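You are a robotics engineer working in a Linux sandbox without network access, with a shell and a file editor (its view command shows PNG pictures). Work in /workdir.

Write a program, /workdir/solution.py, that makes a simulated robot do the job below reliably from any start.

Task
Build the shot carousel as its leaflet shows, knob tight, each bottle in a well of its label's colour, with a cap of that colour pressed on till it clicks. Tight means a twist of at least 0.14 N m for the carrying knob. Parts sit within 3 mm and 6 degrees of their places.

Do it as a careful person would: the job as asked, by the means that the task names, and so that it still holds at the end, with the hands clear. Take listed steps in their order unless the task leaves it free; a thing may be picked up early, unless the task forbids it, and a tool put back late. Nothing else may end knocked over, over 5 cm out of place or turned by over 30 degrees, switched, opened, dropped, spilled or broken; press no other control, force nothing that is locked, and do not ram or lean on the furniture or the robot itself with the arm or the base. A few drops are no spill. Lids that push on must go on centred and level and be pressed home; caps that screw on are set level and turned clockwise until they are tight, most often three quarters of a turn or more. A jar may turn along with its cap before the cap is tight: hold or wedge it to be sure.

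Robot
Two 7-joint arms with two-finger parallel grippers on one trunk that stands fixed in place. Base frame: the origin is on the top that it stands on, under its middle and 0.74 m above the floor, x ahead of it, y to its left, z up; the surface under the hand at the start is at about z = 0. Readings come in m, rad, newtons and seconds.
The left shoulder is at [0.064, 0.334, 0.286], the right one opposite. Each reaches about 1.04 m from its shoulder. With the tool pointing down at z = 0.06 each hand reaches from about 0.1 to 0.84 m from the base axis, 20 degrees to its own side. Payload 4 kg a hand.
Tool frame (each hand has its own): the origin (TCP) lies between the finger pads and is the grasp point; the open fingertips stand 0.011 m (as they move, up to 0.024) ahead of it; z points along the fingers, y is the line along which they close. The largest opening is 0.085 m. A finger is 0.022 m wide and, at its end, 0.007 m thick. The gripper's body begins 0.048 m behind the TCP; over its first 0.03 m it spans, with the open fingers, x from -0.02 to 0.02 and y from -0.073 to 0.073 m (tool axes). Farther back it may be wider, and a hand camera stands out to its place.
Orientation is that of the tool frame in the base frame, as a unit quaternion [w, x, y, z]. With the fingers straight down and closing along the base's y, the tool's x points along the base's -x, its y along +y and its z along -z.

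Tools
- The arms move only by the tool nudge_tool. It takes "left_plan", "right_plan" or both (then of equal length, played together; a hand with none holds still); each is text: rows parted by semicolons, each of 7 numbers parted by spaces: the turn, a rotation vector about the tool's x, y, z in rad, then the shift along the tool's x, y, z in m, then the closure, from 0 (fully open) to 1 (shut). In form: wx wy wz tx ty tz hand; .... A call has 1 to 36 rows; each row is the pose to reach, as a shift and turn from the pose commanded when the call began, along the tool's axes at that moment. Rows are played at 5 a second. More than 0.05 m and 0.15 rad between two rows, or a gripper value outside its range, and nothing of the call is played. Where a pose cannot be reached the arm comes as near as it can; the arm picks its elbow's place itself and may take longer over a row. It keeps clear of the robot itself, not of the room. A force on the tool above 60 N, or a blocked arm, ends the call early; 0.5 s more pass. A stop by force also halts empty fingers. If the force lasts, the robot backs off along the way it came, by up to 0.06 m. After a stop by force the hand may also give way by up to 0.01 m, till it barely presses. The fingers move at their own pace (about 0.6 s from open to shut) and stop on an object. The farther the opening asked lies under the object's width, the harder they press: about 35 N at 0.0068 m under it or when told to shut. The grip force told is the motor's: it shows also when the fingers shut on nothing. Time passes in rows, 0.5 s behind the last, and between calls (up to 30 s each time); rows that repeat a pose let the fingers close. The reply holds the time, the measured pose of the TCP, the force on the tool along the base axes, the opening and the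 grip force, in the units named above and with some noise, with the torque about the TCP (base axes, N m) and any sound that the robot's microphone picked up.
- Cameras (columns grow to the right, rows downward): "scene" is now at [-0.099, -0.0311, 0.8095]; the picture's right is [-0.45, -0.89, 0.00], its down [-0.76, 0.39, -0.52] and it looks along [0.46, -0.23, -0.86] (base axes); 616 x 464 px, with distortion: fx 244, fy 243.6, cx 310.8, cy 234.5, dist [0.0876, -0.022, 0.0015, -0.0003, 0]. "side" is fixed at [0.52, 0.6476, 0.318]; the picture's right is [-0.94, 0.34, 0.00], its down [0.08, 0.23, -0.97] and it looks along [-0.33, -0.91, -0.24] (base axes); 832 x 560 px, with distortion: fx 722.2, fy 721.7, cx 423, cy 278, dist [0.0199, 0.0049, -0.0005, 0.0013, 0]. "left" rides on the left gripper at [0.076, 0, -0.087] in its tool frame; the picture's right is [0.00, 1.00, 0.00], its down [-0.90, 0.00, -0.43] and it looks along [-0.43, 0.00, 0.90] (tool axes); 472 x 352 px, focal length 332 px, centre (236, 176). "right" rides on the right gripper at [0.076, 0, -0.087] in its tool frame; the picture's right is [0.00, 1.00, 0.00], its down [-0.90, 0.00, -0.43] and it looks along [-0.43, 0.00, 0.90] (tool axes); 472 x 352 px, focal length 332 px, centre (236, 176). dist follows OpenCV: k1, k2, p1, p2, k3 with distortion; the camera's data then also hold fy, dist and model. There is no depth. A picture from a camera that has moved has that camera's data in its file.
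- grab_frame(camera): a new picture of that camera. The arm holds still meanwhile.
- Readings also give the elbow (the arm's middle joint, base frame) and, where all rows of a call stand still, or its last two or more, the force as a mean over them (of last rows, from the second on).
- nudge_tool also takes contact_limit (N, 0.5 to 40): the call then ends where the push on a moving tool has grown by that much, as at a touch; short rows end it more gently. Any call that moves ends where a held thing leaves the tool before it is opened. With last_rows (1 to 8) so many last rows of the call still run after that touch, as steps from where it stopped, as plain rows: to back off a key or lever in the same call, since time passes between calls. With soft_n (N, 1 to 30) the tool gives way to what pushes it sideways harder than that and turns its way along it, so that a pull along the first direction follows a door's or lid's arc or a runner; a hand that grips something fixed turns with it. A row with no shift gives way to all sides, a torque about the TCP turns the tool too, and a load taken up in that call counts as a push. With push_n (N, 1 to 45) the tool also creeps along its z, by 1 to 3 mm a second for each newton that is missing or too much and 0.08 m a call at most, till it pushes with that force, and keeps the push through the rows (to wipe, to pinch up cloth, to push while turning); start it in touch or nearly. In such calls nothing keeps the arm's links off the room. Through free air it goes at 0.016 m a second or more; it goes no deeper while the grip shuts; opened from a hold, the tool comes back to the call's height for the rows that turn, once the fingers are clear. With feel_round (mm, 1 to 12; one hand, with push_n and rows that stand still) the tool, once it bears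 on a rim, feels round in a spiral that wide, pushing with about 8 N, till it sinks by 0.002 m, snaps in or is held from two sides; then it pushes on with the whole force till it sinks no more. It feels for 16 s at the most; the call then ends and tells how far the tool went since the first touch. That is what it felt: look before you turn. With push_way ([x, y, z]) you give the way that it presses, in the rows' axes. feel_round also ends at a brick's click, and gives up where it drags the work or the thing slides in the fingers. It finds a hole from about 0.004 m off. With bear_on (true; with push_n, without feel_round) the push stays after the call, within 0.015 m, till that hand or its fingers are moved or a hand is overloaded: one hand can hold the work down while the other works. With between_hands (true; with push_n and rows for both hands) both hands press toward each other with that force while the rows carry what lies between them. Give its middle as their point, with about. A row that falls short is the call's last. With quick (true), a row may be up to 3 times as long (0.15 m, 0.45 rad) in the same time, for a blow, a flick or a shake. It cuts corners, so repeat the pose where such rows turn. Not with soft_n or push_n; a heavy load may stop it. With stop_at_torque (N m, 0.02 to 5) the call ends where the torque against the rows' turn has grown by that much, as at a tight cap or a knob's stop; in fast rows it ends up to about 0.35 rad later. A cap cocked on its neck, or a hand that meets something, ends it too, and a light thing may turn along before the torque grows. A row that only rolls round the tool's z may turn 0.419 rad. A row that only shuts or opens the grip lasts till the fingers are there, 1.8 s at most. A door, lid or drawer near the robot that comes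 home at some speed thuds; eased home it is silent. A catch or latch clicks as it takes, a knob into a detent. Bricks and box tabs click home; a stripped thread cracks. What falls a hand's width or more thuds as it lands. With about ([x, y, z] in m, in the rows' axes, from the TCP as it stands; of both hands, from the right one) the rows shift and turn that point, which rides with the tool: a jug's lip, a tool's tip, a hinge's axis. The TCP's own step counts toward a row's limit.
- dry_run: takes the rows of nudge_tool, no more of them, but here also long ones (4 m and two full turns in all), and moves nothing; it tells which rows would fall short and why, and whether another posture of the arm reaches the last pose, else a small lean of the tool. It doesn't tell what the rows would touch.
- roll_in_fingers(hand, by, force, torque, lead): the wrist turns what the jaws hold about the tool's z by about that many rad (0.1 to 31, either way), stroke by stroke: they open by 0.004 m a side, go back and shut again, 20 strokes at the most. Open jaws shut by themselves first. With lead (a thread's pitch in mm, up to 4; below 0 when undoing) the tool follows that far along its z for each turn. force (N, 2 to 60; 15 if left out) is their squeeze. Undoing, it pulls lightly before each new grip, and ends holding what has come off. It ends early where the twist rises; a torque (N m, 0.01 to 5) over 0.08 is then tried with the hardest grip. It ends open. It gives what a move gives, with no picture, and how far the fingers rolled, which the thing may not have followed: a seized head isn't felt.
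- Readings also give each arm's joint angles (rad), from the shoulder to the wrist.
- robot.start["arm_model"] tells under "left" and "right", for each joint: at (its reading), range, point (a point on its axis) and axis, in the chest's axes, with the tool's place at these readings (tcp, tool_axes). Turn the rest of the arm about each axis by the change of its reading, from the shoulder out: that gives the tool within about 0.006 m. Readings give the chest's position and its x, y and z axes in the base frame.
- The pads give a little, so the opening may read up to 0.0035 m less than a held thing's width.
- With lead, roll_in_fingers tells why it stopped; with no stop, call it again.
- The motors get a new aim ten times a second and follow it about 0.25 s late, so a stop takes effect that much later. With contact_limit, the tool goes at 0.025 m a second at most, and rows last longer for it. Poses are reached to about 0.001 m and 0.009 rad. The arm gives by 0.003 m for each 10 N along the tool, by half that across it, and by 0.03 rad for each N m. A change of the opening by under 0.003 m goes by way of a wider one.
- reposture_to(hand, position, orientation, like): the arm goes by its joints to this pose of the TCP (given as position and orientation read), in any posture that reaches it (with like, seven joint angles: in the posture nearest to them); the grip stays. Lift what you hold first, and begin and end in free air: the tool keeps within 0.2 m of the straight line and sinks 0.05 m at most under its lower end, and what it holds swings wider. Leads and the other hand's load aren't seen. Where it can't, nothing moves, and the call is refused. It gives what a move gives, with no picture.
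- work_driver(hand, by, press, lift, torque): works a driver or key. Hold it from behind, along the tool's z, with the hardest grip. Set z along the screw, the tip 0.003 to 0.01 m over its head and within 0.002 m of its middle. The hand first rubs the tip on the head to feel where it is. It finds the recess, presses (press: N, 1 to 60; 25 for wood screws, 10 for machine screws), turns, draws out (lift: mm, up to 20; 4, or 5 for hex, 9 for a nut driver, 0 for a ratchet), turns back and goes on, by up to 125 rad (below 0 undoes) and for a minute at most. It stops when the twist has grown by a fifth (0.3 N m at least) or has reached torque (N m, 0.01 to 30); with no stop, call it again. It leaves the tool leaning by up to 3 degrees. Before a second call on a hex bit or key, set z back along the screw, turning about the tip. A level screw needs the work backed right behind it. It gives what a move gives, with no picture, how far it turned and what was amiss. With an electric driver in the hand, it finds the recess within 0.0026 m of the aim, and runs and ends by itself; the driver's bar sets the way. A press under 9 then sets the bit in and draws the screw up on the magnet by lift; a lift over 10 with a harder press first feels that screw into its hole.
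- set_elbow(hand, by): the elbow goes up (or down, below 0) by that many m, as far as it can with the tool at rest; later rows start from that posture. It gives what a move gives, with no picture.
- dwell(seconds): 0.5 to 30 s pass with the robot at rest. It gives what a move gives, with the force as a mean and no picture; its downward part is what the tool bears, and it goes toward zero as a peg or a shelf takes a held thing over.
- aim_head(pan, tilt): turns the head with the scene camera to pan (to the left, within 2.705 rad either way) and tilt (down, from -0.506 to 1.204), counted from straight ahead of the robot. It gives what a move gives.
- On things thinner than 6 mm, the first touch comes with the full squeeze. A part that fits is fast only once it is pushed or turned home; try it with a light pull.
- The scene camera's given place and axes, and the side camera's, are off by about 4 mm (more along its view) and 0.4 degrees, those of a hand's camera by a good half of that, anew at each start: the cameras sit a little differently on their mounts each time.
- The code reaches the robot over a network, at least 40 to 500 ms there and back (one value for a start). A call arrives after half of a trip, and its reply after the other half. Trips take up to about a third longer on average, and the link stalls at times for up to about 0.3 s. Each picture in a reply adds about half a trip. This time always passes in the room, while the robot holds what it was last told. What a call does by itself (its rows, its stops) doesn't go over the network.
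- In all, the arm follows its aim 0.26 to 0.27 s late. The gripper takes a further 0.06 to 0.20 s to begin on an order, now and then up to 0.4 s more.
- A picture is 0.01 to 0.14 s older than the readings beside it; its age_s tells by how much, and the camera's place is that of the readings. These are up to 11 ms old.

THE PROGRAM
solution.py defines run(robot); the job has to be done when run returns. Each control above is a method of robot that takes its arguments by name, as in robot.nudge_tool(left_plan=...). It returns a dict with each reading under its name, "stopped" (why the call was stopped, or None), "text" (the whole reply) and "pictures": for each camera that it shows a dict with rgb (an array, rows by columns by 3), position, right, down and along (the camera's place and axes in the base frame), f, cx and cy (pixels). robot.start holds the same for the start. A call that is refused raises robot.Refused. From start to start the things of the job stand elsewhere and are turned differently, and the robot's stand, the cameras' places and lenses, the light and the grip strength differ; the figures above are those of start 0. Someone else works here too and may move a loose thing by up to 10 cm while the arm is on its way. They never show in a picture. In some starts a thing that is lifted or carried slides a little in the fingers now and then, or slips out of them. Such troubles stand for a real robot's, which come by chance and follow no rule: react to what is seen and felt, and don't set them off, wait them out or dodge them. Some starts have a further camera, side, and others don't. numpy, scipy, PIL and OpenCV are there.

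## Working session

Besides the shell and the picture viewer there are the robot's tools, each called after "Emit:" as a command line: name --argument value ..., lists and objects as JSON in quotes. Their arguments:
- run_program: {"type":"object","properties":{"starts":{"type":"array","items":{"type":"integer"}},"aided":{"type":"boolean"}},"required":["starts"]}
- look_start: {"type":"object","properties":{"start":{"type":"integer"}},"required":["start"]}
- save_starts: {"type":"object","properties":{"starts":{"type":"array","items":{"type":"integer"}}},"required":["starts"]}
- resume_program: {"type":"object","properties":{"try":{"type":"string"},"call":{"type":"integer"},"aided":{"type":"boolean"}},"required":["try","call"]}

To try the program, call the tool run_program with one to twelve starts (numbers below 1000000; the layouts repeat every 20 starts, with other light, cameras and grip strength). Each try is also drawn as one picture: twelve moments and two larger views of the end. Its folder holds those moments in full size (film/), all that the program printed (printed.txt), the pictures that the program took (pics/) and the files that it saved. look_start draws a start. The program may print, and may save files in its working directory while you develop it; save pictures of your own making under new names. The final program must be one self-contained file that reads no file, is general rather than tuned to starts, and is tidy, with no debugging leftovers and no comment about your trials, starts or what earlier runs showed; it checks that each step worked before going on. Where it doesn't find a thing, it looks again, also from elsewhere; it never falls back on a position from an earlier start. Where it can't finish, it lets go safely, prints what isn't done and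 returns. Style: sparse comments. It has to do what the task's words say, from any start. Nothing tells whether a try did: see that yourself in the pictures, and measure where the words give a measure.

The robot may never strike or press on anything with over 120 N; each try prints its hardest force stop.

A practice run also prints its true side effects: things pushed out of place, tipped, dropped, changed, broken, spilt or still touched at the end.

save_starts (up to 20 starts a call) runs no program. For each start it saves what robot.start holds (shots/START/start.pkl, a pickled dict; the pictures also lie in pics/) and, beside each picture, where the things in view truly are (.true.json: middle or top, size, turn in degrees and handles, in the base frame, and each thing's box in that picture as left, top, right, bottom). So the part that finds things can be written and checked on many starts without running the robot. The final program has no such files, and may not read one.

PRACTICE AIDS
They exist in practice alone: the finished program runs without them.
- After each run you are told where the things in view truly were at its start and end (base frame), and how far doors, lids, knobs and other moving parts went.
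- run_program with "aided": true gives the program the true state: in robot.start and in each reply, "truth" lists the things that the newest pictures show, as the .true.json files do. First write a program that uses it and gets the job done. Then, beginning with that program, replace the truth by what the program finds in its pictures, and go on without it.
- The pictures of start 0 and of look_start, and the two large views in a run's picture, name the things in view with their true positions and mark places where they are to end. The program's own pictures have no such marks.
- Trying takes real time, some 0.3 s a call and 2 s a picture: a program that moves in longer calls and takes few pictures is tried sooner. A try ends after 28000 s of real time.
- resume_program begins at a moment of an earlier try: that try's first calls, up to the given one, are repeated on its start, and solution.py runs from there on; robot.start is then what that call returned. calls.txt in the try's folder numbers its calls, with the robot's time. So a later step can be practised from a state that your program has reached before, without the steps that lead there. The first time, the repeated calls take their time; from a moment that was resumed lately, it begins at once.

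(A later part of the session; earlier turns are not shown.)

```bash
cd /workdir; dev/build.sh; cat src/c_vision.py
```

```text
# ---------------------------------------------------------------- seeing

def sample(image, pixels):
    grid = pixels.astype(np.float32).reshape(len(pixels), -1, 2)
    return cv2.remap(image, grid, None, cv2.INTER_LINEAR).reshape(pixels.shape[:-1] + image.shape[2:])


def level_grid(xs, ys, z):
    return np.stack(np.broadcast_arrays(xs[:, None], ys[None, :], z), axis=-1)


def edge_field(image):
    """Cosine and sine of twice the edge normal's angle, fading where the contrast is faint."""
    gx, gy = (cv2.Scharr(image, cv2.CV_32F, *order, scale=1 / 32) for order in ((1, 0), (0, 1)))
    xx, yy, xy = (np.einsum("ijk,ijk->ij", a, b) for a, b in ((gx, gx), (gy, gy), (gx, gy)))
    strongest = cv2.dilate(xx + yy, np.ones((3, 3)))
    return np.dstack([xx - yy, 2 * xy]) / (0.5 * (xx + yy + strongest) + 12)[..., None]


def doubled(normals):
    x, y = np.moveaxis(normals, -1, 0)
    return np.stack([x * x - y * y, 2 * x * y], axis=-1)


class View:
    """A picture with its camera."""

    def __init__(self, picture):
        rgb = np.asarray(picture["rgb"], np.float32)
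        self.log = np.log(rgb + 8)
        mix = np.array([[0.3, 0.55, 0.15], [1.2, -1.2, 0], [0.45, 0.45, -0.9]], np.float32)
        self.tones = cv2.GaussianBlur(rgb @ mix.T, (0, 0), 0.7)
        self.edges = edge_field(self.tones)
        self.eye = np.array(picture["position"], float)
        self.axes = np.array([picture["right"], picture["down"], picture["along"]], float)
        self.focal = np.array([picture["f"], picture.get("fy", picture["f"])])
        self.centre = np.array([picture["cx"], picture["cy"]]) - 0.5
        self.dist = np.array(picture.get("dist", np.zeros(5)), float)

    def project(self, points):
        q = (points - self.eye) @ self.axes.T
        flat = np.clip(q[..., :2] / np.maximum(q[..., 2:], 1e-4), -1.5, 1.5)
        if self.dist.any():
            x, y = np.moveaxis(flat, -1, 0)
            k1, k2, p1, p2, k3 = self.dist
            r = x * x + y * y
            gain = 1 + r * (k1 + r * (k2 + r * k3))
            flat = np.stack([x * gain + 2 * p1 * x * y + p2 * (r + 2 * x * x),
                             y * gain + p1 * (r + 2 * y * y) + 2 * p2 * x * y], axis=-1)
        return flat * self.focal + self.centre


class HandView(View):
    """A picture from a gripper. Its tint is lightness, hue and saturation, counted from the table's."""

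    def __init__(self, picture, hand, tool, width, mount):
        super().__init__(picture)
        self.hand, self.tool, self.width = hand, tool, width
        self.given = self.eye, self.axes
        self.remount(mount)
        self.fingers = np.zeros(self.log.shape[:2], np.float32)
        for side in (-1, 1):
            for sections in FINGER_SHAPE:
                corners = [(x, side * (width / 2 + out), tip_reach(width) - back)
                           for back, half, *outs in sections for x in (-half, half) for out in outs]
                pixels = self.project(tool[0] + np.array(corners) @ tool[1].T)
                cv2.fillConvexPoly(self.fingers, cv2.convexHull(pixels.round().astype(np.int32)), 1)
        self.fingers = cv2.dilate(self.fingers, np.ones((5, 5)))
        tint = self.log @ np.array([[0.3, 0.55, 0.15], [1, -1.25, 0.25], [0, 1, -1]], np.float32).T
        woody = (abs(tint - WOOD) < [0.7, 0.12, 0.16]).all(axis=-1) & (self.fingers == 0)
        self.tint = tint - (np.median(tint[woody], axis=0) if woody.mean() > 0.05 else WOOD)

    def remount(self, mount):
        """Mount is the camera's shift and turn from its given place, in its own axes."""
        eye, axes = self.given
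        self.eye, self.axes = eye + mount[:3] @ axes, turn(mount[3:]) @ axes

    def shows(self, points, parts):
        """Which points are in the picture, with neither a finger nor one of the parts before them."""
        pixels = self.project(points)
        seen = ((pixels > 3) & (pixels < np.array(self.fingers.shape[::-1]) - 4)).all(axis=-1)
        seen &= (sample(self.fingers, pixels) < 0.5) | (abs((points - self.tool[0]) @ self.tool[1][:, 1]) < self.width / 2)
        rays = unit(self.eye - points)
        for part in parts:
            size = np.hypot(part.kind.radius, part.kind.height / 2)
            nearest = np.einsum("ij,ij->i", part.middle - points, rays)
            near = np.flatnonzero(seen & (norm(points + nearest[:, None] * rays - part.middle) < size))
            steps = np.maximum(nearest[near, None] - size, 0) + np.arange(0.001, 2 * size, 0.003)
            seen[near] = ~part.contains(points[near, None] + steps[..., None] * rays[near, None]).any(axis=1)
        return seen


def slide(direction, reach):
    return np.r_[np.multiply(direction, reach), 0, 0, 0]


def spin(axis, pivot, reach):
    return reach * np.r_[np.cross(pivot, axis), axis]


def level_slides(reach):
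    return [slide([1, 0, 0], reach), slide([0, 1, 0], reach)]


class Contour:
    """Model edges laid over a picture. Freedoms are slides and spins, scaled to how far they may go."""

    def __init__(self, view, runs, parts, freedoms):
        points, tangents = (np.vstack(v) for v in zip(*runs))
        seen = view.shows(points, parts)
        self.view, self.freedoms, self.count = view, np.array(freedoms), seen.sum()
        points, tangents = points[seen], tangents[seen]
        self.pixels = view.project(points)
        self.normals = unit(view.project(points + 1e-4 * tangents) - self.pixels)[:, ::-1] * [1, -1]
        self.flow = np.array([view.project(points + 0.01 * (f[:3] + np.cross(f[3:], points))) - self.pixels for f in freedoms]) * 100

    def motion(self, amounts):
        twist = amounts @ self.freedoms
        return turn(twist[3:] / 2) @ twist[:3], turn(twist[3:])

    def search(self):
        sizes = np.sqrt((self.flow ** 2).sum(axis=2).mean(axis=1))
        counts = np.minimum(sizes / 1.2, 16)
        counts *= min(1, (9000 / np.prod(2 * counts + 1)) ** (1 / len(counts)))
        ticks = [np.arange(-n, n + 1) / max(n, 1) for n in counts.round()]
        grid = np.stack(np.meshgrid(*ticks), axis=-1).reshape(-1, len(ticks))
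        some = slice(None, None, 1 + self.count // 250)
        field_ = sample(self.view.edges, self.pixels[some] + np.tensordot(grid, self.flow[:, some], 1))
        scores = np.einsum("gij,ij->g", field_, doubled(self.normals[some])) / field_.shape[1]
        return self.motion(grid[np.argmax(scores - 0.02 * norm(grid))])

    def matches(self, window):
        """Offset to the picture's edge along each normal, and how much that edge counts."""
        offsets = np.arange(-window - 1, window + 1.01, 0.5)
        tones = sample(self.view.tones, self.pixels[:, None] + offsets[:, None] * self.normals[:, None])
        slope = norm(tones[:, 2:] - tones[:, :-2])
        crests = (slope[:, 1:-1] >= slope[:, :-2]) & (slope[:, 1:-1] > slope[:, 2:])
        best = np.argmax(crests * slope[:, 1:-1] * np.exp(-(offsets[2:-2] / window) ** 2), axis=1)
        before, at, after = (slope[np.arange(self.count), best + i] for i in range(3))
        found = offsets[best + 2] + np.clip(0.25 * (after - before) / np.maximum(2 * at - before - after, 1e-6), -0.25, 0.25)
        agreement = (sample(self.view.edges, self.pixels + found[:, None] * self.normals) * doubled(self.normals)).sum(axis=1)
        return found, np.maximum(agreement, 0) * crests.any(axis=1)

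    def step(self, window):
        found, weight = self.matches(window)
        slopes = (self.flow * self.normals).sum(axis=2).T
        amounts = np.zeros(len(self.freedoms))
        for scale in (window, 1.0, 0.6):
            weighted = slopes.T * weight / (1 + ((found - slopes @ amounts) / scale) ** 2)
            amounts = np.linalg.solve(weighted @ slopes + 4 * np.eye(len(amounts)), weighted @ found)
        return self.motion(amounts)

    def support(self):
        found, weight = self.matches(2)
        return np.mean(weight * np.exp(-(found / 1.3) ** 2))


def fit(view, part, freedoms, others=()):
    """Moves the part onto its edges. Returns it and how well the picture bears it out."""
    for window in (None, 3, 2, 0):
        contour = Contour(view, part.outline(view.eye), [part, *others], freedoms)
        if contour.count < 20:
            return part, 0.0
        if window == 0:
            return part, contour.support()
        part = part.moved(*(contour.step(window) if window else contour.search()))


def find_slide(view, part):
    """Where a held part sits between the pads now, and how well the picture bears that out."""
    p, axes = view.tool
    pivot, hinge = p + 0.015 * axes[:, 2], axes[:, 1]
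    ray = unit(pivot - view.eye)
    across = np.cross(hinge, ray)

    def fitted(seed, *freedoms):
        own_spin = [spin(seed.axes[:, 2], seed.p, 0.12)] * (seed.kind is TURNTABLE)
        return fit(view, seed, [*freedoms, *own_spin])

    still, support = fitted(part, slide(across, 0.7 * MM), slide(hinge, MM), slide(ray, MM))
    best = still, support + 0.04
    for tilt in (0, -0.2, 0.2, -0.4, 0.4):
        swing = turn(tilt * hinge)
        for drop in np.arange(-3, 14, 4) * MM:
            seed = still.moved(pivot - swing @ pivot - drop * UP, swing)
            seed, _ = fitted(seed, slide(across, 0.005), spin(hinge, pivot, 0.12), slide(ray, 0.002))
            result = fitted(seed, slide(across, MM), spin(hinge, pivot, 0.03), slide(ray, 0.002), slide(hinge, 0.7 * MM))
            best = max(best, result, key=lambda result: result[1])
        if best[1] > part.kind.least_support + 0.05:
            break
    return best


def is_tinted(tint, colour):
    low, high = COLOURS[colour]
    return ((tint > low) & (tint < high)).all(axis=-1)


def has_colour(view, points, colour):
    return is_tinted(np.median(sample(view.tint, view.project(points)), axis=0), colour)


def wrong_colours(view, part, others):
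    """How many of the part's visible patches have another colour than they should."""
    patches = [(points, view.shows(points, [part, *others]), colour) for points, colour in part.patches(view.eye) if len(points)]
    return sum(not has_colour(view, points[seen], colour) for points, seen, colour in patches if seen.sum() > max(8, len(seen) / 4))


def read_label(view, part):
    """A held bottle as the kind that its label shows from close by."""
    if part.kind not in BOTTLE.values():
        return part
    points = np.vstack([part.band(r, z, view.eye) for r, z in part.kind.flank_bands])
    if len(points) < 8 or (seen := view.shows(points, [part])).sum() < 8:
        return part
    return Part(BOTTLE["green" if has_colour(view, points[seen], "green") else "orange"], part.p, part.axes)


def in_sight(view, part, others):
    """What share of the part's rim the picture would show; none, if it is seen too flatly or from too far."""
    radius, height = part.kind.rim
    ray = view.eye - part.middle
    if ray @ ray > ray[2]:
        return 0.0
    return view.shows(part.circle(0.85 * radius, part.middle if part.stance == LYING else part.point(height))[0], others).mean()


def right_way_round(view, part, others):
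    """The part turned so that its open end is where the picture shows a hollow."""
    facing = unit(view.eye - part.middle) @ part.axes[:, 2]
    if not part.kind.hollow or abs(facing) < 0.3:
        return part
    *radii, darker = part.kind.hollow
    edge, inside = (part.point(part.kind.height * (facing > 0)) + r * MM * heading(YAWS) @ part.axes.T for r in radii)
    seen = view.shows(edge, others) & view.shows(inside, others)
    darkening = (sample(view.tint, view.project(edge)) - sample(view.tint, view.project(inside)))[seen, 0]
    return part.flipped() if seen.mean() > 0.7 and (np.median(darkening) > darker) == (facing > 0) else part


def best_match(view, seeds, others, reach):
    """Of the seeds, each fitted within reach, the one that the picture bears out best, if any."""
    fits = [fit(view, seed, level_slides(reach) + [spin(UP, seed.middle, 0.15)] * seed.has_heading, others) for seed in seeds]
    for part, support in sorted(fits, key=lambda result: -result[1]):
        lenience = np.clip(norm(view.eye - part.middle) / 0.28, 0.7, 0.85 if part.stance == LYING else 1)
        if support > lenience * part.kind.least_support:
            for angle in WELL_ANGLES if part.kind is TURNTABLE and view.shows(part.wells(WELL_TOP), []).sum() > 5 else [0.0]:
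                if not wrong_colours(view, part.spun(angle), others):
                    return right_way_round(view, part.spun(angle), others)
    return None


def recognise(view, part, others, reach):
    """The part where the picture shows it, if it does so within reach."""
    spins = (0, -0.3, 0.3) if part.kind is TURNTABLE else (0,)
    return best_match(view, map(part.spun, spins), others, reach)


def top_view(view, z):
    """The picture laid out on the level plane at height z: the points, their spacing and the edges there."""
    above = max(view.eye[2] - z, 0.03)
    corners = np.array([[x, y, 1] for x in (-0.72, 0.72) for y in (-0.54, 0.54)]) @ view.axes
    spots = view.eye[:2] + corners[:, :2] * above / np.maximum(-corners[:, 2:], 0.5)
    step = max(1.1 * above / view.focal[0], 0.6 * MM)
    points = level_grid(*(np.arange(low, high, step) for low, high in zip(spots.min(axis=0), spots.max(axis=0))), z)
    return points, step, edge_field(sample(view.tones, view.project(points)))


def kernel_offsets(reach):
    ticks = np.arange(-int(reach) - 2, int(reach) + 3)
    return np.dstack(np.meshgrid(ticks, ticks))


def peaks(score):
    i, j = np.nonzero((score > 0.22) & (score == cv2.dilate(score, np.ones((7, 7)))))
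    order = np.argsort(-score[i, j])[:40]
    return i[order], j[order]


def find_rims(view, radius, z):
    """Middles of level circles of this radius at this height, the clearest first."""
    points, step, edges = top_view(view, z)
    offsets = kernel_offsets(radius / step)
    ring = np.exp(-((norm(offsets) - radius / step) / 0.7) ** 2)
    score = sum(cv2.filter2D(edges[..., i], -1, ring * doubled(unit(offsets))[..., i]) for i in (0, 1)) / ring.sum()
    return points[peaks(score)][:, :2]


def find_fallen(view, kind, level):
    """Yields parts of this kind as they might lie at that level, going by pairs of straight flanks."""
    (_, low), (_, high) = max(zip(kind.profile, kind.profile[1:]), key=lambda ends: min(ends[0][0], ends[1][0]))
    points, step, edges = top_view(view, level + kind.radius)
    half = (high - low) / 2 / step
    offsets = kernel_offsets(half)
    cells = np.dstack(np.indices(points.shape[:2])[::-1])
    angles, scores = np.arange(36) * np.pi / 36, []
    for along, across in zip(heading(angles), heading(angles + TAU / 4)):
        flank = np.exp(-(offsets @ across[1::-1] / 0.9) ** 2) * (abs(offsets @ along[1::-1]) < half)
        strength = cv2.filter2D(edges @ doubled(across[1::-1]), -1, flank / flank.sum())
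        slant = np.hypot(1, (points - view.eye) @ across / (view.eye[2] - level - kind.radius))
        out = (slant * kind.radius / step)[..., None] * across[1::-1]
        sides = sample(strength, cells + out), sample(strength, cells - out)
        scores.append((2 * np.minimum(*sides) + np.maximum(*sides)) / 3)
    found = peaks(np.max(scores, axis=0) * is_tinted(sample(view.tint, view.project(points)), kind.flank_colour))
    for point, angle in zip(points[found], angles[np.argmax(scores, axis=0)[found]]):
        for axes in turn_z(angle + np.array([0, np.pi])) @ turn_y(TAU / 4):
            yield Part(kind, point - (low + high) / 2 * axes[:, 2], axes)


def find_mounts(views, parts):
    """Finds how the hands' cameras really sit, and where the parts are, so that all views agree."""
    seen = []
    for view in views:
        found = {}
        for i, part in enumerate(parts):
            others = parts[:i] + parts[i + 1:]
            if in_sight(view, part, others) > 0.75 and (match := recognise(view, part, others, 0.008)):
                found[i] = view.project(match.middle)
        seen.append((list(found), np.reshape(list(found.values()), (-1, 2))))

    def unpack(x):
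        shifts = np.c_[x[12:].reshape(-1, 2), np.zeros(len(parts))] * MM
        return dict(zip(HANDS, x[:12].reshape(2, 6) * MM)), shifts

    def errors(x):
        mounts, shifts = unpack(x)
        middles = [part.middle for part in parts] + shifts
        rows = [x[:12] / np.tile([3, 3, 4, 4, 4, 4], 2), x[12:] / 50]
        for view, (indices, pixels) in zip(views, seen):
            view.remount(mounts[view.hand])
            rows.append((view.project(middles[indices]) - pixels).ravel() / 0.5)
        return np.concatenate(rows)

    return unpack(least_squares(errors, np.zeros(12 + 2 * len(parts)), loss="soft_l1", max_nfev=40).x)


def find_room(views):
    """Finds where the wooden top ends at the two walls and at the leaflet."""
    step = 0.004
    xs, ys = np.arange(-0.04, 1.1, step), np.arange(-1.4, 0.8, step)
    wood = np.zeros((len(xs), len(ys)), bool)
    for view in views:
        log = sample(view.log, view.project(level_grid(xs, ys, 0.0)))
        warmth = log[..., 1] - log[..., 2]
        near = (log[..., 0] > 2) & (xs[:, None] < 0.45) & (abs(ys) < 0.3)
        wood |= ndimage.binary_opening(warmth > 0.78 * np.median(warmth[near]), iterations=2)
    labels, count = ndimage.label(wood)
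    wood = np.isin(labels, 1 + np.flatnonzero(ndimage.sum(wood, labels, range(1, count + 1)) * step ** 2 > 0.006))
    right = np.argmax(wood.sum(axis=0) * step > 0.06)
    back = len(xs) - 1 - np.argmax(wood.sum(axis=1)[::-1] * step > 0.08)
    ends = (np.roll(wood, 2, 0) & ~np.roll(wood, -2, 0))[:, right:right + int(0.85 / step)].sum(axis=1)
    front = np.argmax(ndimage.uniform_filter1d(ends * (abs(xs[back] - 0.21 - xs) < 0.06) * 1.0, 3))
    covered = ndimage.binary_opening(wood[front + 2:back].mean(axis=0) < 0.25, iterations=20)
    covered &= ~wood[front + 2:front + 5].any(axis=0) & (ys > ys[right] + 0.12)
    if ends[front] * step < 0.1 or not covered.any() or ys[right] > -0.38:
        return None
    return Room(ys[right], xs[back], xs[front], ys[np.argmax(covered)])
```

```bash
cd /workdir && cat src/d_space.py src/f_moves.py src/g_world.py
```

```text
# ---------------------------------------------------------------- reach and clearance

def hand_spheres(width):
    """Spheres (x, y, z, r) in the tool frame that cover fingers, gripper, camera and wrist."""
    tip, half = tip_reach(width), width / 2
    s = []
    for side in (-1, 1):
        for back in np.arange(0.004, 0.04, 0.007):
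            s += [(x, side * (half + 0.004), tip - back, 0.004) for x in (-0.0075, 0, 0.0075)]
        s += [(0, side * (half + 0.008), tip - back, 0.006) for back in (0.017, 0.025, 0.033)]
        for x in (-0.007, 0.007):
            s += [(x, side * (half + out), tip - back, 0.009)
                  for out, back in ((0.009, 0.045), (0.017, 0.049), (0.023, 0.055), (0.025, 0.066))]
    span = 0.053 + 0.1 * width
    s += [(x, y, z, 0.012) for x in (-0.009, 0.009) for y in np.linspace(-span, span, 9) for z in (-0.06, -0.082)]
    s += [(-0.046, y, z, 0.016) for y in (-0.02, 0, 0.02) for z in (-0.102, -0.127)]
    s += [(0.082, y, -0.1, 0.022) for y in (-0.01, 0.01)] + [(0.052, 0, -0.117, 0.012)]
    s += [(0.055, y, -0.165, 0.022) for y in (-0.027, 0, 0.027)]
    s += [(0, 0, z, 0.042) for z in (-0.112, -0.14, -0.17, -0.2, -0.235)]
    s += [(0, 0, -0.275, 0.05), (0, 0, -WRIST_TO_TCP, 0.055)]
    return np.array(s)


def sphere_chain(a, b, count, radius):
    return np.c_[np.linspace(a, b, count), np.full(count, radius)]


def cylinder_distance(points, cylinders):
    """Distance to the nearest of the upright cylinders (x, y, r, bottom, top)."""
    c = np.asarray(cylinders, float).reshape(-1, 5)
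    out = np.hypot(points[..., 0, None] - c[:, 0], points[..., 1, None] - c[:, 1]) - c[:, 2]
    over = np.maximum(points[..., 2, None] - c[:, 4], c[:, 3] - points[..., 2, None])
    gap = np.hypot(np.maximum(out, 0), np.maximum(over, 0)) + np.minimum(np.maximum(out, over), 0)
    return gap.min(axis=-1, initial=1.0)


@dataclass
class Room:
    """The corner that the table stands in, the leaflet, and the line left of which other things stand."""
    right: float
    back: float
    leaflet_front: float
    leaflet_right: float
    left: float = 2.0

    def distance(self, points):
        x, y, z = np.moveaxis(points, -1, 0)
        leaflet = np.maximum.reduce([(self.leaflet_front - x) * 0.82 + z * 0.57, self.leaflet_right - y, z - 0.3])
        others = np.maximum(self.left - y, z - 0.16)
        return np.minimum.reduce([y - self.right - 0.008, self.back - x - 0.012, leaflet - 0.009, others])


class Chain:
    """An arm's joints, to foresee where the robot will put its elbow."""

    def __init__(self, model, chest):
        self.zero = np.array(model["at"])
        self.points = np.vstack([model["point"], model["tcp"]]) + chest
        self.hinges = unit(np.array(model["axis"]))
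        self.tool = np.array(model["tool_axes"]).T

    def place(self, joints):
        frame, points, hinges = np.eye(3), [self.points[0]], []
        for hinge, swing, link in zip(self.hinges, turn(self.hinges * (joints - self.zero)[:, None]), np.diff(self.points, axis=0)):
            hinges.append(frame @ hinge)
            frame = frame @ swing
            points.append(points[-1] + frame @ link)
        return np.array(points), np.array(hinges), frame @ self.tool

    def track(self, joints, poses):
        """The joint angles and the elbow's places along a path."""
        joints, found = np.array(joints), []
        for pose in poses:
            for _ in range(3):
                points, hinges, axes = self.place(joints)
                error = np.r_[pose.p - points[-1], Rotation.from_matrix(pose.axes @ axes.T).as_rotvec()]
                jacobian = np.hstack([np.cross(hinges, points[-1] - points[:-1]), hinges]).T
                joints = joints + jacobian.T @ np.linalg.solve(jacobian @ jacobian.T + 1e-4 * np.eye(6), error)
            found.append((joints, points[3]))
        return tuple(map(np.array, zip(*found)))


class Space:
    """Tells which tool poses an arm reaches with its elbow up, and how much room they leave."""

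    def __init__(self, start):
        chest = np.array(start["chest position"])
        self.chain = {hand: Chain(start["arm_model"][hand], chest) for hand in HANDS}
        self.shoulder = {hand: at_height(chain.points[0], chain.points[1, 2]) for hand, chain in self.chain.items()}
        self.stands = [(0.01, 0, 0.05, 0, 0.09)] + [(x, 0, 0.036, 0.08, 0.125) for x in (0.03, 0, -0.04, -0.08)]
        self.stands += [(0.06, y, 0.019, 0.08, 0.125) for y in (-0.014, 0.014)]
        for x, y, _ in self.shoulder.values():
            self.stands += [(x, y, 0.048, 0, 0.22), (x, y, 0.068, 0.22, 0.35)]
        self.pole = np.vstack([sphere_chain((-0.02, 0, 0.12), (-0.15, 0, 0.78), 22, 0.025), [-0.11, -0.02, 0.83, 0.08]])
        self.room = None

    def has_view(self, eye, point):
        return cylinder_distance(np.linspace(point, eye, 25)[1:], self.stands).min() > 0.012

    def posture(self, hand, poses):
        """Joint angles, elbows, wrists and a mask of what is reachable."""
        shoulder, (p, axes) = self.shoulder[hand], frames(poses)
        wrist = p - WRIST_TO_TCP * axes[:, :, 2]
        d = wrist - shoulder
        azimuth = bearing(d)
        bend = np.arccos(np.clip((norm(d) ** 2 - UPPER_ARM ** 2 - FOREARM ** 2) / (2 * UPPER_ARM * FOREARM), -1, 1))
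        lean = np.arctan2(norm(d[:, :2]), d[:, 2]) - np.arctan2(FOREARM * np.sin(bend), UPPER_ARM + FOREARM * np.cos(bend))
        elbow = shoulder + UPPER_ARM * (turn_z(azimuth) @ turn_y(lean))[:, :, 2]
        local = np.swapaxes(turn_z(azimuth) @ turn_y(lean + bend), 1, 2) @ axes
        swivel = np.arctan2(local[:, 1, 2], local[:, 0, 2])
        nod = np.arccos(np.clip(local[:, 2, 2], -1, 1))
        roll = np.arctan2(-local[:, 2, 1], local[:, 2, 0])
        sign = 1 if hand == "left" else -1
        joints = np.c_[-sign * azimuth, lean, 0 * lean, bend, sign * swivel, nod, sign * roll]
        ok = ((bend > 0.4) & (bend < 2.46) & (nod > 0.25) & (nod < 1.98) & (abs(roll) < 2.8)
              & (abs(swivel) < 1.75) & (abs(azimuth) < 2.2) & (norm(d[:, :2]) > 0.17))
        return joints, elbow, wrist, ok

    def gaps(self, p, axes, elbows, spheres, things, other_arm):
        """Least gap round the arm for each tool place and elbow."""
        balls, result = np.vstack([self.pole, other_arm]), []
        for tcp, tool, elbow in zip(p, axes, elbows):
            arm = np.vstack([np.c_[tcp + spheres[:, :3] @ tool.T, spheres[:, 3]],
                             sphere_chain(tcp - WRIST_TO_TCP * tool[:, 2], elbow, 6, 0.055), [*elbow, 0.07]])
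            at, radius = arm[:, :3], arm[:, 3]
            near = balls[norm(balls[:, None, :3] - at[::6]).min(axis=1) < 0.25]
            to_balls = (norm(at[:, None] - near[:, :3]) - near[:, 3]).min(axis=1, initial=1.0)
            to_table = np.where(radius > 0.0115, at[:, 2] - 0.003, 1.0)
            gaps = [self.room.distance(at), cylinder_distance(at, self.stands) - 0.006, to_balls - 0.015,
                    cylinder_distance(at, things) - 0.002, to_table]
            result.append((np.minimum.reduce(gaps) - radius).min())
        return np.array(result)

    def clearance(self, hand, poses, spheres, things, other_arm, joints=None):
        """Least gap at each pose, or -1 where it is out of reach; with joints, the poses are a path from there."""
        p, axes = frames(poses)
        _, elbows, _, ok = self.posture(hand, poses)
        if joints is not None:
            _, elbows = self.chain[hand].track(joints, poses)
        result = np.full(len(p), -1.0)
        result[ok] = self.gaps(p[ok], axes[ok], elbows[ok], spheres, things, other_arm)
        return result

    def swing_clearance(self, hand, joints, new_joints, spheres, things, other_arm):
        points, _, axes = map(np.array, zip(*map(self.chain[hand].place, np.linspace(joints, new_joints, 30))))
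        return self.gaps(points[:, -1], axes, points[:, 3], spheres, things, other_arm)

    def wrist_offset(self, hand, pose):
        return (pose.p - WRIST_TO_TCP * pose.axes[:, 2] - self.shoulder[hand])[:2]

    def roll(self, hand, pose):
        """How far the tool is turned anticlockwise from the middle of its range."""
        return wrap(pose.yaw - bearing(self.wrist_offset(hand, pose)) - np.pi)

    def effort(self, hand, here, pose):
        roll = self.roll(hand, pose)
        return 30 * norm(pose.p - here.p) + 3 * abs(roll - self.roll(hand, here)) + 2 * roll ** 2

    def sweep(self, hand, a, b):
        """Poses from a to b that keep the wrist off the shoulder and the roll within its range."""
        shoulder = self.shoulder[hand]
        ends = np.array([self.wrist_offset(hand, q) for q in (a, b)])
        rolls = np.array([self.roll(hand, q) for q in (a, b)]) + np.pi
        count = int(max(norm(b.p - a.p) / 0.025, abs(np.diff(rolls + bearing(ends))[0]) / 0.2, abs(b.pitch - a.pitch) / 0.08)) + 2
        line = np.linspace(*ends, count)
        line = unit(line) * np.maximum(norm(line), min(0.29, *norm(ends)))[:, None]
        yaws = bearing(line) + np.linspace(*rolls, count)
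        pitches = np.linspace(a.pitch, b.pitch, count)
        xy = shoulder[:2] + line + WRIST_TO_TCP * tool_axes(yaws, pitches)[:, :2, 2]
        return [Pose(*q) for q in zip(np.c_[xy, np.linspace(a.p[2], b.p[2], count)], yaws, pitches)]


def passable(gaps):
    """Whether a way is clear, but for the tight spots that it leaves or ends in."""
    at_ends = np.minimum(np.maximum.accumulate(gaps), np.maximum.accumulate(gaps[::-1])[::-1])
    return gaps[-1] > -0.02 and (gaps > np.minimum(at_ends, 0) - 3 * MM).all()


class Mover:
    """Takes the hands from place to place, one at work and the other parked high."""

    def __init__(self, robot):
        self.robot = robot
        self.arms = Arms(robot)
        self.space = Space(robot.start)
        self.parking = {hand: Pose(at_height(self.space.shoulder[hand] + 0.315 * heading(azimuth), 0.44), azimuth + np.pi, 0.0)
                        for hand, azimuth in zip(HANDS, (0.7, 0.1))}

    def other_arm(self, hand, parked=True):
        other = HANDS[hand == "left"]
        pose = self.parking[other] if parked else self.arms.pose(other)
        _, (elbow,), (wrist,), _ = self.space.posture(other, [pose])
        if not parked:
            elbow = self.arms.reading[other + "_elbow"]
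        return np.vstack([sphere_chain(self.space.shoulder[other] + 0.08 * UP, elbow, 6, 0.065),
                          sphere_chain(elbow, wrist, 5, 0.06), sphere_chain(wrist, pose.p + 0.05 * UP, 5, 0.09)])

    def routes(self, hand, goal, heights):
        """Ways that rise, go across and sink: direct ones first, then detours."""
        here, shoulder = self.arms.pose(hand), self.space.shoulder[hand]
        outwards = [bearing(point - shoulder) for point in ((here.p + goal.p) / 2, np.array([0.33, 0, 0]))]
        for azimuth, z in product([None, *outwards], heights):
            detour = [] if azimuth is None else [Pose(at_height(shoulder + 0.38 * heading(azimuth), z), azimuth + np.pi, 0.0)]
            stops = [here] * int(z > here.p[2] + MM) + [here.raised_to(z), *detour, goal.raised_to(z)]
            stops += [goal] * int(z > goal.p[2] + MM)
            yield [self.space.sweep(hand, *pair) for pair in zip(stops, stops[1:])]

    def keeps_posture(self, hand, path):
        """Whether the elbow stays foreseeable on the path, and ends about upright and not leaning to a near wall."""
        joints, elbows = self.space.chain[hand].track(self.arms.joints(hand), path)
        upright, to_wall = self.space.posture(hand, path[-1:])[1][0], self.space.room.distance
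        off_singular = np.hypot(np.sin(joints[:, 1]), np.maximum(np.cos(joints[:, 2]), 0)).min()
        return off_singular > 0.55 and norm(elbows[-1] - upright) < 0.15 and to_wall(elbows[-1]) > min(to_wall(upright) - 0.01, 0.13)

    def find_route(self, hand, goal, setting, floor, choosy):
        lowest = max(floor, min(self.arms.pose(hand).p[2], goal.p[2]))
        for legs in self.routes(hand, goal, lowest + np.array([0, 0.025, 0.05, 0.08, 0.11, 0.15, 0.2, 0.27])):
            path = list(chain(*legs))
            if all(passable(self.space.clearance(hand, path, *setting, joints)) for joints in (None, self.arms.joints(hand))):
                if choosy and not self.keeps_posture(hand, path):
                    return None
                if self.arms.would_reach(hand, legs):
                    return legs
        return None

    def straighten(self, hand, goal, setting):
        """Stands the elbow upright again, going by the joints to a pose high on the way to the goal."""
        for legs in self.routes(hand, goal, (0.26, 0.35, 0.44)):
            poses = [q for q in chain(*legs) if q.p[2] > 0.255][::-3]
            postures, _, _, ok = self.space.posture(hand, poses)
            for i in np.flatnonzero(ok):
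                gaps = self.space.swing_clearance(hand, self.arms.joints(hand), postures[i], *setting) - 0.008
                if gaps[-1] > 0 and passable(gaps) and self.arms.reposture(hand, poses[i], postures[i]):
                    return

    def travel(self, hand, goal, things, load=np.zeros((0, 4)), floor=0.14):
        """Goes by the lowest route that is well clear of the things; level legs keep the TCP above floor."""
        spheres = np.vstack([hand_spheres(self.arms.width(hand)), load])
        setting = spheres, np.add(things, [0, 0, 0.012, 0, 0.008]), self.other_arm(hand, parked=False)
        legs = self.find_route(hand, goal, setting, floor, choosy=True)
        if not legs:
            self.straighten(hand, goal, setting)
            legs = self.find_route(hand, goal, setting, floor, choosy=False)
        if not legs:
            return False
        stopped = self.arms.follow(hand, legs)
        if not stopped and 0.004 < norm(self.arms.frame(hand)[0] - goal.p) < 0.03:
            stopped = self.arms.move(hand, goal)
        if stopped or norm(self.arms.frame(hand)[0] - goal.p) > 0.008:
            raise Trouble(f"the {hand} hand was stopped on its way")
        return True

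    def park(self, hand, things):
        goal = self.parking[hand]
        if norm(self.arms.pose(hand).p - goal.p) > 0.01:
            if not self.travel(hand, goal, things, floor=0.22):
                raise Trouble(f"the {hand} hand finds no way to its parking place")
            if abs(self.arms.joints(hand)[2]) > 0.3:
                self.arms.reposture(hand, goal, self.space.posture(hand, [goal])[0][0])


# ---------------------------------------------------------------- what stands where

class World:
    """The carousel so far, and the loose parts, each with its votes: above zero it is attested, else in doubt."""

    def __init__(self, space):
        self.space = space
        self.loose = {}
        self.built = []
        self.mounts = {hand: np.zeros(6) for hand in HANDS}

    def parts(self, but=None):
        return [part for part in [*self.built, *self.loose] if part is not but and self.loose.get(part, 1) > 0]

    def doubts(self):
        return [part for part, votes in self.loose.items() if votes <= 0]

    def cylinders(self, but=None):
        return np.reshape([c for part in [*self.built, *self.loose] if part is not but for c in part.cylinders()], (-1, 5))

    def has_room(self, part, but=None):
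        return all(part.gap_to(other) > 0 for other in [*self.built, *self.loose] if other is not but)

    def is_possible(self, part):
        """Whether the part is on the table or the carousel, and not inside a far larger or a better attested one."""
        def rank(thing):
            return thing.kind in (FOOT, TURNTABLE), thing in self.built, self.loose.get(thing, 0)

        return (self.space.room.distance(part.spot) > -0.01 and part.spot[0] > -0.02
                and (part.is_on_table or norm((part.spot - self.base().p)[:2]) < 0.08)
                and all(part.gap_to(other) > -0.008 for other in self.parts() if rank(other) > rank(part)))

    def neighbours(self, part, reach):
        """The loose parts that come within reach of this one's middle, the nearest first."""
        gaps = {other: cylinder_distance(part.spot, other.cylinders()) for other in self.parts(but=part) if other in self.loose}
        return sorted((other for other in gaps if gaps[other] < reach), key=gaps.get)

    def mounted(self, kind):
        return [part for part in self.built if part.kind is kind]

    def unmounted(self, kind):
        return kind.count - len(self.mounted(kind))

    def mount(self, part):
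        self.loose.pop(part, None)
        self.built.append(part)
        for other in self.built:
            if other.kind in (FOOT, *STACK):
                other.p = at_height(self.base().p, other.p[2])

    def base(self):
        """The part by which the carousel is followed."""
        return (self.mounted(TURNTABLE) or self.built)[0]

    def places(self, kind):
        """The free places on the carousel for a part of this kind."""
        if kind in STACK:
            return [Part(kind, at_height(self.base().p, STACK[kind]))]
        colour = next(colour for colour in BOTTLE if kind in (BOTTLE[colour], CAP[colour]))
        if kind is CAP[colour]:
            points = [bottle.point(CAP_SEAT) for bottle in self.mounted(BOTTLE[colour])]
        else:
            points = [p for table in self.mounted(TURNTABLE) for p in table.wells(WELL_FLOOR)[np.array(WELL_COLOURS) == colour]]
        return [Part(kind, p) for p in points if all(norm(p - part.p) > 0.02 for part in self.mounted(kind))]

    def found(self, kind):
        """The loose parts of a kind, the best attested first."""
        parts = [part for part, votes in self.loose.items() if part.kind is kind and votes > 0]
        return sorted(parts, key=self.loose.get, reverse=True)[:self.unmounted(kind)]

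    def missing(self, kind, held=()):
        return self.unmounted(kind) > len(self.found(kind)) + sum(part.kind is kind for part in held)

    def update(self, view, held=()):
        """Takes in a picture. Returns whether it showed the carousel."""
        carousel_seen = bool(self.built) and self.follow_carousel(view, held)
        for part, votes in self.loose.items():
            others = [*self.parts(but=part), *held]
            sight = in_sight(view, part, others)
            if sight > 0.6 and (votes > 0 or self.is_possible(part)) and (match := recognise(view, part, others, 0.007)):
                part.p, part.axes = match.p, match.axes
                self.loose[part] = max(votes, 0) + 1
            elif sight > 0.9 and self.space.has_view(view.eye, part.spot):
                self.loose[part] = min(votes, 1) - 1
        for kind in KINDS:
            if self.unmounted(kind):
                self.discover(view, kind, held, 0.0)
        for kind in KINDS:
            if self.built and kind.topples and self.missing(kind, held):
                self.discover_fallen(view, kind, held, 0.0)
                if carousel_seen and kind not in CAP.values():
                    self.discover_fallen(view, kind, held, FLAT_TOP[self.base().kind])
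                if carousel_seen and kind in REVERSIBLE:
                    self.discover(view, kind, held, FLAT_TOP[self.base().kind])
        self.loose = {part: votes for part, votes in self.loose.items()
                      if (self.is_possible(part) if votes > 0 else votes > -2 and self.missing(part.kind, held))}
        return carousel_seen

    def is_worth_a_fit(self, view, part, others):
        return (self.is_possible(part) and in_sight(view, part, others) > 0.6
                and (part.kind is TURNTABLE or not wrong_colours(view, part, others)))

    def discover(self, view, kind, held, level):
        radius, height = kind.rim
        for xy in find_rims(view, radius, level + height):
            upright, others = Part(kind, at_height(xy, level)), [*self.parts(), *held]
            for seed in [upright] + [upright.flipped()] * bool(self.built and kind.hollow):
                if self.is_worth_a_fit(view, seed, others) and (part := recognise(view, seed, others, 0.003)):
                    self.loose[part] = int(part.is_on_table)

    def discover_fallen(self, view, kind, held, level):
        others = [*self.parts(), *held]
        seeds = (seed for seed in find_fallen(view, kind, level) if self.is_worth_a_fit(view, seed, others))
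        part = best_match(view, islice(seeds, 12), others, 0.006)
        if part and not any(other.kind is kind and other.stance == part.stance and norm(other.p - part.p) < 0.003 for other in self.loose):
            self.loose[part] = 0

    def follow_carousel(self, view, held=()):
        base = self.base()
        radius, height = base.kind.rim
        others = [*self.parts(but=base), *held]
        match = in_sight(view, base, held) > 0.3 and recognise(view, base, others, 0.006)
        if not match:
            for xy in find_rims(view, radius, base.p[2] + height)[:2]:
                seed = Part(base.kind, at_height(xy, base.p[2]), base.axes)
                match = match or (in_sight(view, seed, held) > 0.6 and recognise(view, seed, held, 0.004))
        if match:
            swing = match.axes @ base.axes.T
            for part, moved in [(part, part.moved(match.p - swing @ base.p, swing)) for part in self.built]:
                part.p, part.axes = moved.p, moved.axes
        return bool(match)

    def seen_at(self, view, place):
        reach = 0.01 if place.kind in STACK else 0.005
        return in_sight(view, place, self.parts()) > 0.3 and recognise(view, place, self.parts(), reach)

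    def check_place(self, view, place):
        """Counts a part as mounted if the picture shows it in this place. From right above, a well looks like a bottle."""
        if place.kind in BOTTLE.values() and unit(view.eye - place.middle)[2] > 0.975:
            return False
        if part := self.seen_at(view, place):
            self.mount(part)
        return bool(part)
```

```bash
cd /workdir && cat src/h_look.py src/i_plan.py
```

```text
class Looker(Mover):
    """Keeps the world up to date with the hands' cameras."""

    ANYTHING = [(0, 0, 2, 0, 0.18)]

    def __init__(self, robot):
        super().__init__(robot)
        self.world = World(self.space)
        self.hand = "right"

    def hands(self):
        return sorted(HANDS, key=lambda hand: hand != self.hand)

    def change_to(self, hand):
        if hand != self.hand:
            self.park(self.hand, self.world.cylinders())
            self.hand = hand

    def picture(self):
        hand = self.hand
        self.arms.call("dwell", seconds=0.5)
        picture = self.robot.grab_frame(camera=hand)["pictures"][hand]
        return HandView(picture, hand, self.arms.frame(hand), self.arms.width(hand), self.world.mounts[hand])

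    def view_of(self, target, distance, hands=None, facing=None):
        """Brings an empty hand's camera over the target, if possible facing that way."""
        things = self.ANYTHING if distance > 0.35 else np.vstack([self.world.cylinders(), (0, 0, 2, 0, 0.09)])
        poses = []
        for pitch, yaw in product((0.1, -0.2, 0.4), YAWS):
            axes = tool_axes(yaw, pitch)
            eye = target - distance * axes @ CAMERA_AIM
            if self.space.has_view(eye, target):
                poses.append(Pose(eye - axes @ CAMERA_AT, yaw, pitch))
        for hand in (hands or self.hands()) if poses else ():
            here = self.arms.pose(hand)
            gaps = self.space.clearance(hand, poses, hand_spheres(OPEN), things, self.other_arm(hand))
            costs = [self.space.effort(hand, here, q) + 30 * q.pitch if facing is None
                     else abs(wrap(q.yaw - facing)) + 3 * abs(q.pitch) for q in poses]
            for i in [i for i in np.argsort(costs) if gaps[i] > 0.01][:3]:
                self.change_to(hand)
                if self.travel(hand, poses[i], things):
                    if self.arms.width(hand) < 0.08:
                        self.arms.grip(hand, OPEN)
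                    return self.picture()
        return None

    def survey(self, facing=None):
        """Yields pictures from all over the table."""
        for row, y in enumerate(self.space.room.right + np.array([0.72, 0.44, 0.17])):
            for x in (0.14, 0.33, 0.52)[::1 if row % 2 else -1]:
                if view := self.view_of(np.array([x, y, 0.02]), 0.42, HANDS if y > 0.05 else HANDS[::-1], facing):
                    self.world.update(view)
                    yield view

    def measure_room(self):
        pan, tilt = self.robot.start["head pan, tilt"]
        views = []
        for aside in (0, -0.4, 0.4):
            if aside:
                for hand in HANDS:
                    self.arms.call("set_elbow", hand=hand, by=0.2)
                self.arms.call("aim_head", pan=pan + aside, tilt=tilt)
            views.append(View(self.robot.grab_frame(camera="scene")["pictures"]["scene"]))
            self.space.room = find_room(views)
            if self.space.room:
                break
        else:
            raise Impasse("the table's edges were not found")
        for hand in HANDS:
            self.park(hand, self.ANYTHING)
        views.append(View(self.robot.grab_frame(camera="scene")["pictures"]["scene"]))
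        self.space.room = find_room(views) or self.space.room

    def take_stock(self):
        """Finds the parts, then the cameras' true places from close looks at them from several sides."""
        world = self.world
        views = list(self.survey())
        more = chain(self.survey(np.pi), self.survey(0.0))
        while any(map(world.missing, KINDS)) and (view := next(more, None)):
            views.append(view)
        if world.missing(FOOT) or world.missing(TURNTABLE):
            raise Impasse("the foot or the turntable was not found")
        self.space.room.left = world.found(TURNTABLE)[0].p[1] + TURNTABLE.radius + 0.03
        parts = [part for kind in KINDS for part in world.found(kind)]
        for hand in self.hands():
            handy = self.space.shoulder[hand] * [1, 0.3, 0] + [0.3, 0, 0]
            spot = at_height(min(parts, key=lambda part: norm(part.p - handy)).p, 0.05)
            away = bearing(spot - self.space.shoulder[hand])
            views += filter(None, [self.view_of(spot, 0.25, [hand], away + roll) for roll in (1.1, np.pi, TAU - 1.1)])
        world.mounts, shifts = find_mounts(views, parts)
        for part, shift in zip(parts, shifts):
            part.p = part.p + shift
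        world.mount(parts[0])

    def is_filled(self, place, view):
        """Looks whether a part sits in this place, from other sides if need be."""
        for turned in (2.0, -2.0, None):
            if view and self.world.check_place(view, place):
                self.world.update(view)
                return True
            view = turned and self.view_of(place.middle, 0.3, facing=self.arms.pose(self.hand).yaw + turned)
        return False

    def find_carousel(self):
        """Looks where the carousel stands, and whether a part that is missed has come to sit in its place."""
        world = self.world
        if not world.built:
            return
        for view in chain([self.view_of(at_height(world.base().p, 0.05), 0.38)], self.survey(), self.survey(np.pi)):
            for place in world.places(TURNTABLE) if view and world.mounted(RING) and world.missing(TURNTABLE) else ():
                world.check_place(view, place)
            if view and world.update(view):
                break
        else:
            raise Impasse("the carousel was not found")
        kind = next(filter(world.unmounted, LEAFLET_ORDER))
        for place in world.places(kind):
            if kind not in CAP.values() and world.missing(kind) and world.seen_at(view, place):
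                self.is_filled(place, view)

    def clear_doubts(self):
        """Looks again, from another side, wherever a part was missed or only glimpsed."""
        world = self.world
        for _ in range(6):
            for part in world.doubts()[-1:]:
                votes = world.loose[part]
                roll = self.space.roll(self.hand, self.arms.pose(self.hand))
                if view := self.view_of(part.middle, 0.36, facing=self.arms.pose(self.hand).yaw - 1.2 * np.sign(roll)):
                    world.update(view)
                if world.loose.get(part) == votes:
                    world.loose[part] -= 1

    def search(self, kind):
        """Looks all over the table for a loose part of this kind."""
        for _ in chain(self.survey(), self.survey(np.pi), self.survey(0.0)):
            self.clear_doubts()
            if self.world.found(kind):
                return
        raise Impasse(f"no loose {kind.name} was found")


# ---------------------------------------------------------------- choosing grips

Grip = namedtuple("Grip", "cost hand part pose lift")
PITCHES = (0.0, -0.2, 0.2, -0.4, 0.4, -0.6, 0.6, -0.8, 0.8)
RIGHTING_PITCHES = (-0.8, 0.8, 0.6, -1.0, -0.6)
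STAND_OFF, RUN_UP, CLEARING = 0.09, 0.012, 0.14


def grip_pose(part, yaw, pitch):
    """Holds a lying part across its axis, a standing one with the pads' lowest corner at its grip height."""
    tip, lean = tip_reach(part.grip_width), np.clip(pitch / 0.5, -1, 1)
    if part.stance == LYING:
        yaw += wrap(2 * (bearing(part.axes[:, 2]) - yaw)) / 2
        return Pose(part.point(part.kind.side_height) - tool_axes(yaw, pitch) @ [0.003 * lean, 0, tip - 0.008], yaw, pitch)
    ahead, lowest = (0.007 * lean, part.kind.grip_height) if part.stance == UPRIGHT else (0, 0.003)
    on_axis = tool_axes(yaw, pitch) @ [ahead, 0, tip - 0.004]
    height = part.spot[2] + lowest + tip * np.cos(pitch) + PAD_HALF * abs(np.sin(pitch))
    return Pose(at_height(part.p - on_axis, height), yaw, pitch)


def in_tool_frame(part, p, axes):
    held = part.moved(-p @ axes, axes.T)
    return held.flipped() if part.kind in REVERSIBLE and held.axes[2, 2] > 0 else held


def rest_pose(held, spot, yaw=0.0):
    """The tool pose that puts the held part on the spot, as near to upright as the wrist allows."""
    upright = np.arctan2(-held.axes[0, 2], -held.axes[2, 2])
    pitch = next(pitch for pitch in upright - np.sign(upright) * np.arange(3) * TAU / 4 if abs(pitch) < 1.1)
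    return Pose(spot - held.moved(0, tool_axes(yaw, pitch)).spot, yaw, pitch)


def carried(held, pose):
    return held.moved(pose.p, pose.axes)


def rights(grip):
    """Whether the grip lets its part be set down nearer to upright than it is."""
    held = in_tool_frame(grip.part, grip.pose.p, grip.pose.axes)
    return carried(held, rest_pose(held, UP)).stance > grip.part.stance


def backed_off(pose, by=STAND_OFF):
    return pose.shifted(-by * pose.axes[:, 2])


def rising(pose, drift):
    """Straight up or, with drift, also away from whatever made the hand lean."""
    return at_height(-drift * pose.axes[:, 2], 1.0)


def hover_height(place):
    """How high a part's underside is held while its place is looked at."""
    if place.is_on_table:
        return 0.11
    return 0.135 if place.kind in BOTTLE.values() else 0.185


class Planner(Looker):
    """Chooses hand, grip and, where a part has to change either, a spot to set it down."""

    def __init__(self, robot):
        super().__init__(robot)
        self.failed, self.hemmed_in = [], []

    def failures_at(self, pose):
        return sum(norm(pose.p - bad.p) < 0.02 and abs(wrap(pose.yaw - bad.yaw)) < 0.6 and abs(pose.pitch - bad.pitch) < 0.3
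                   for bad in self.failed)

    def roomy(self, hand, part, poses, opening, drift=0.0):
        """Grips in those poses that leave room to come to the part and to lift it, the best first."""
        spheres, other_arm = hand_spheres(opening), self.other_arm(hand)
        things = self.world.cylinders(but=part)
        if part.kind in STACK and not part.is_on_table and part not in self.world.loose:
            things, poses = [], [q.raised_to(OVER_SPINDLE) for q in poses]
        lift = hover_height(part) - part.spot[2]
        top = max(lift, 0.195 - part.spot[2])
        gaps = np.full(len(poses), 0.015)
        laden = np.vstack([spheres, in_tool_frame(part, poses[0].p, poses[0].axes).spheres()])
        for back, up in [(back, 0) for back in (0, 0.02, 0.05, STAND_OFF)] + [(0, up) for up in (0.015, 0.04, 0.075, lift, top)]:
            way = [backed_off(q, back).shifted(up * rising(q, drift)) for q in poses]
            gaps = np.minimum(gaps, self.space.clearance(hand, way, laden if drift * up else spheres, things, other_arm))
            poses, gaps = [q for q, gap in zip(poses, gaps) if gap > 0], gaps[gaps > 0]
            if not poses:
                return []
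        here = self.arms.pose(hand)
        grips = [Grip(self.space.effort(hand, here, q) - 4000 * gap + 30 * self.failures_at(q), hand, part, q, lift * rising(q, drift))
                 for q, gap in zip(poses, gaps)]
        return sorted(grips, key=lambda grip: grip.cost)

    def grips(self, hand, parts, pitch, slack=PICK_SLACK, drift=0.0):
        grips = []
        for part in parts:
            yaws = bearing(part.axes[:, 2]) + np.array([0, np.pi]) if part.stance == LYING else YAWS
            grips += self.roomy(hand, part, [grip_pose(part, yaw, pitch) for yaw in yaws], part.grip_width + slack, drift)
        return sorted((grip for grip in grips if self.failures_at(grip.pose) < 2), key=lambda grip: grip.cost)

    def ways_in(self, kind):
        """Each hand and pitch with which a part of this kind can be put on the carousel."""
        for pitch, hand in product(PITCHES[:1 if kind is KNOB else 5], self.hands()):
            if self.grips(hand, self.world.places(kind), pitch, RELEASE_SLACK):
                yield hand, pitch

    def plan_direct(self, parts):
        for hand, pitch in self.ways_in(parts[0].kind):
            if grips := self.grips(hand, [part for part in parts if part.stance == UPRIGHT], pitch):
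                return grips[0]
        return None

    def free_gaps(self, part, spots):
        """How much of the table would be free round the part on each spot."""
        carousel = (*self.world.built[0].p[:2], TURNTABLE.radius + 0.02 * (part.kind is not TURNTABLE), 0, 1)
        things = np.vstack([self.world.cylinders(but=part), self.space.stands, carousel]) - [0, 0, 0, 1, 0]
        return np.minimum(cylinder_distance(spots, things), self.space.room.distance(spots)) - part.footprint

    def free_spots(self, part):
        """Spots on the table for the part, the roomy and near ones first."""
        room = self.space.room
        points = level_grid(np.arange(0.1, room.back, 0.02), np.arange(room.right, room.left, 0.02), 0.0).reshape(-1, 3)
        for other in self.hemmed_in:
            points = points[norm(points - other.spot) > CLEARING + part.footprint + 0.005]
        gaps = self.free_gaps(part, points)
        spots = []
        for i in np.argsort(0.1 * norm(points - part.spot) - np.minimum(gaps, 0.07)):
            if gaps[i] > 0.008 and all(norm(points[i] - spot) > 0.04 for spot in spots):
                spots.append(points[i])
        return spots

    def is_handy(self, part, ways_in):
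        """Whether the part could be taken up there for its next step."""
        if part.stance == UPRIGHT:
            return not ways_in or any(self.grips(hand, [part], pitch) for hand, pitch in ways_in)
        return any(any(map(rights, self.grips(hand, [part], pitch))) for hand, pitch in product(self.hands(), RIGHTING_PITCHES[:2]))

    def plan_release(self, hand, held, origin, spots, choosy):
        """The first of the spots on which the held part can be set down, and the yaw; if choosy, only a handy one."""
        ways_in = list(islice(self.ways_in(held.kind), 2))
        for spot in spots:
            poses = [rest_pose(held, spot, yaw) for yaw in YAWS]
            grips = self.roomy(hand, carried(held, poses[0]), poses, origin.grip_width + PICK_SLACK)
            for grip in grips:
                landed = carried(held, grip.pose)
                if self.world.has_room(landed) and (not choosy or self.is_handy(landed, ways_in)):
                    return spot, grip.pose.yaw
                if landed.stance != LYING:
                    break
        return None

    def plan_aside(self, parts):
        """A grip with which one of the parts can be set down more handily, if possible nearer to upright."""
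        fallen = [part for part in parts if part.stance != UPRIGHT]
        for righting, choosy in (True, True), (True, False), (False, True):
            for drift, pitch, hand in product((0.0, 0.6, 1.3), RIGHTING_PITCHES if righting else PITCHES, self.hands()):
                grips = self.grips(hand, fallen if righting else parts, pitch, PICK_SLACK, drift)
                if grip := next((grip for grip in grips if rights(grip) == righting), None):
                    held = in_tool_frame(grip.part, grip.pose.p, grip.pose.axes)
                    if self.plan_release(hand, held, grip.part, self.free_spots(grip.part), choosy):
                        return grip
        return None

    def can_push(self, hand, part, pose, stroke):
        path = [pose.shifted(share * stroke) for share in np.linspace(0, 1, 8)]
        shut = path + [backed_off(q, by) for q in path[::7] for by in (0.02, 0.05)]
        return all(self.space.clearance(hand, poses, hand_spheres(opening), self.world.cylinders(but=part), self.other_arm(hand)).min() > 0
                   for poses, opening in ((shut, 0), ([*map(backed_off, path[::7])], part.grip_width + PICK_SLACK)))

    def plan_push(self, part):
        """A stroke of the shut fingertips that brings the part more into the open, a lying one lengthwise if possible."""
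        shifts = np.vstack([length * heading(bearing(part.axes[:, 2]) + YAWS[::3]) for length in (0.04, 0.07, 0.1)])
        skews = np.array(sorted(YAWS, key=lambda skew: abs(np.sin(2 * skew))))
        for shift in shifts[np.argsort(0.1 * norm(np.cross(unit(shifts), part.axes[:, 2])) - self.free_gaps(part, part.spot + shifts))]:
            spots, way = np.linspace(part.spot, part.spot + shift, 6), unit(shift)
            gaps = self.free_gaps(part, spots)
            if gaps.min() < min(gaps[0] - 0.01, 0) or not all(self.world.has_room(part.put_on(spot), but=part) for spot in spots[1:]):
                continue
            tips = part.spot + (((part.spheres()[:, :3] - part.spot) @ way).min() - PAD_HALF - RUN_UP) * way + 0.011 * UP
            for pitch, hand, yaw in product(PITCHES, self.hands(), bearing(way) + skews):
                pose, stroke = backed_off(Pose(tips, yaw, pitch), tip_reach(0)), shift + RUN_UP * way
                if pose.axes[:, 2] @ way > -0.25 and self.failures_at(pose) < 2 and self.can_push(hand, part, pose, stroke):
                    return Grip(0, hand, part, pose, stroke)
        return None
```

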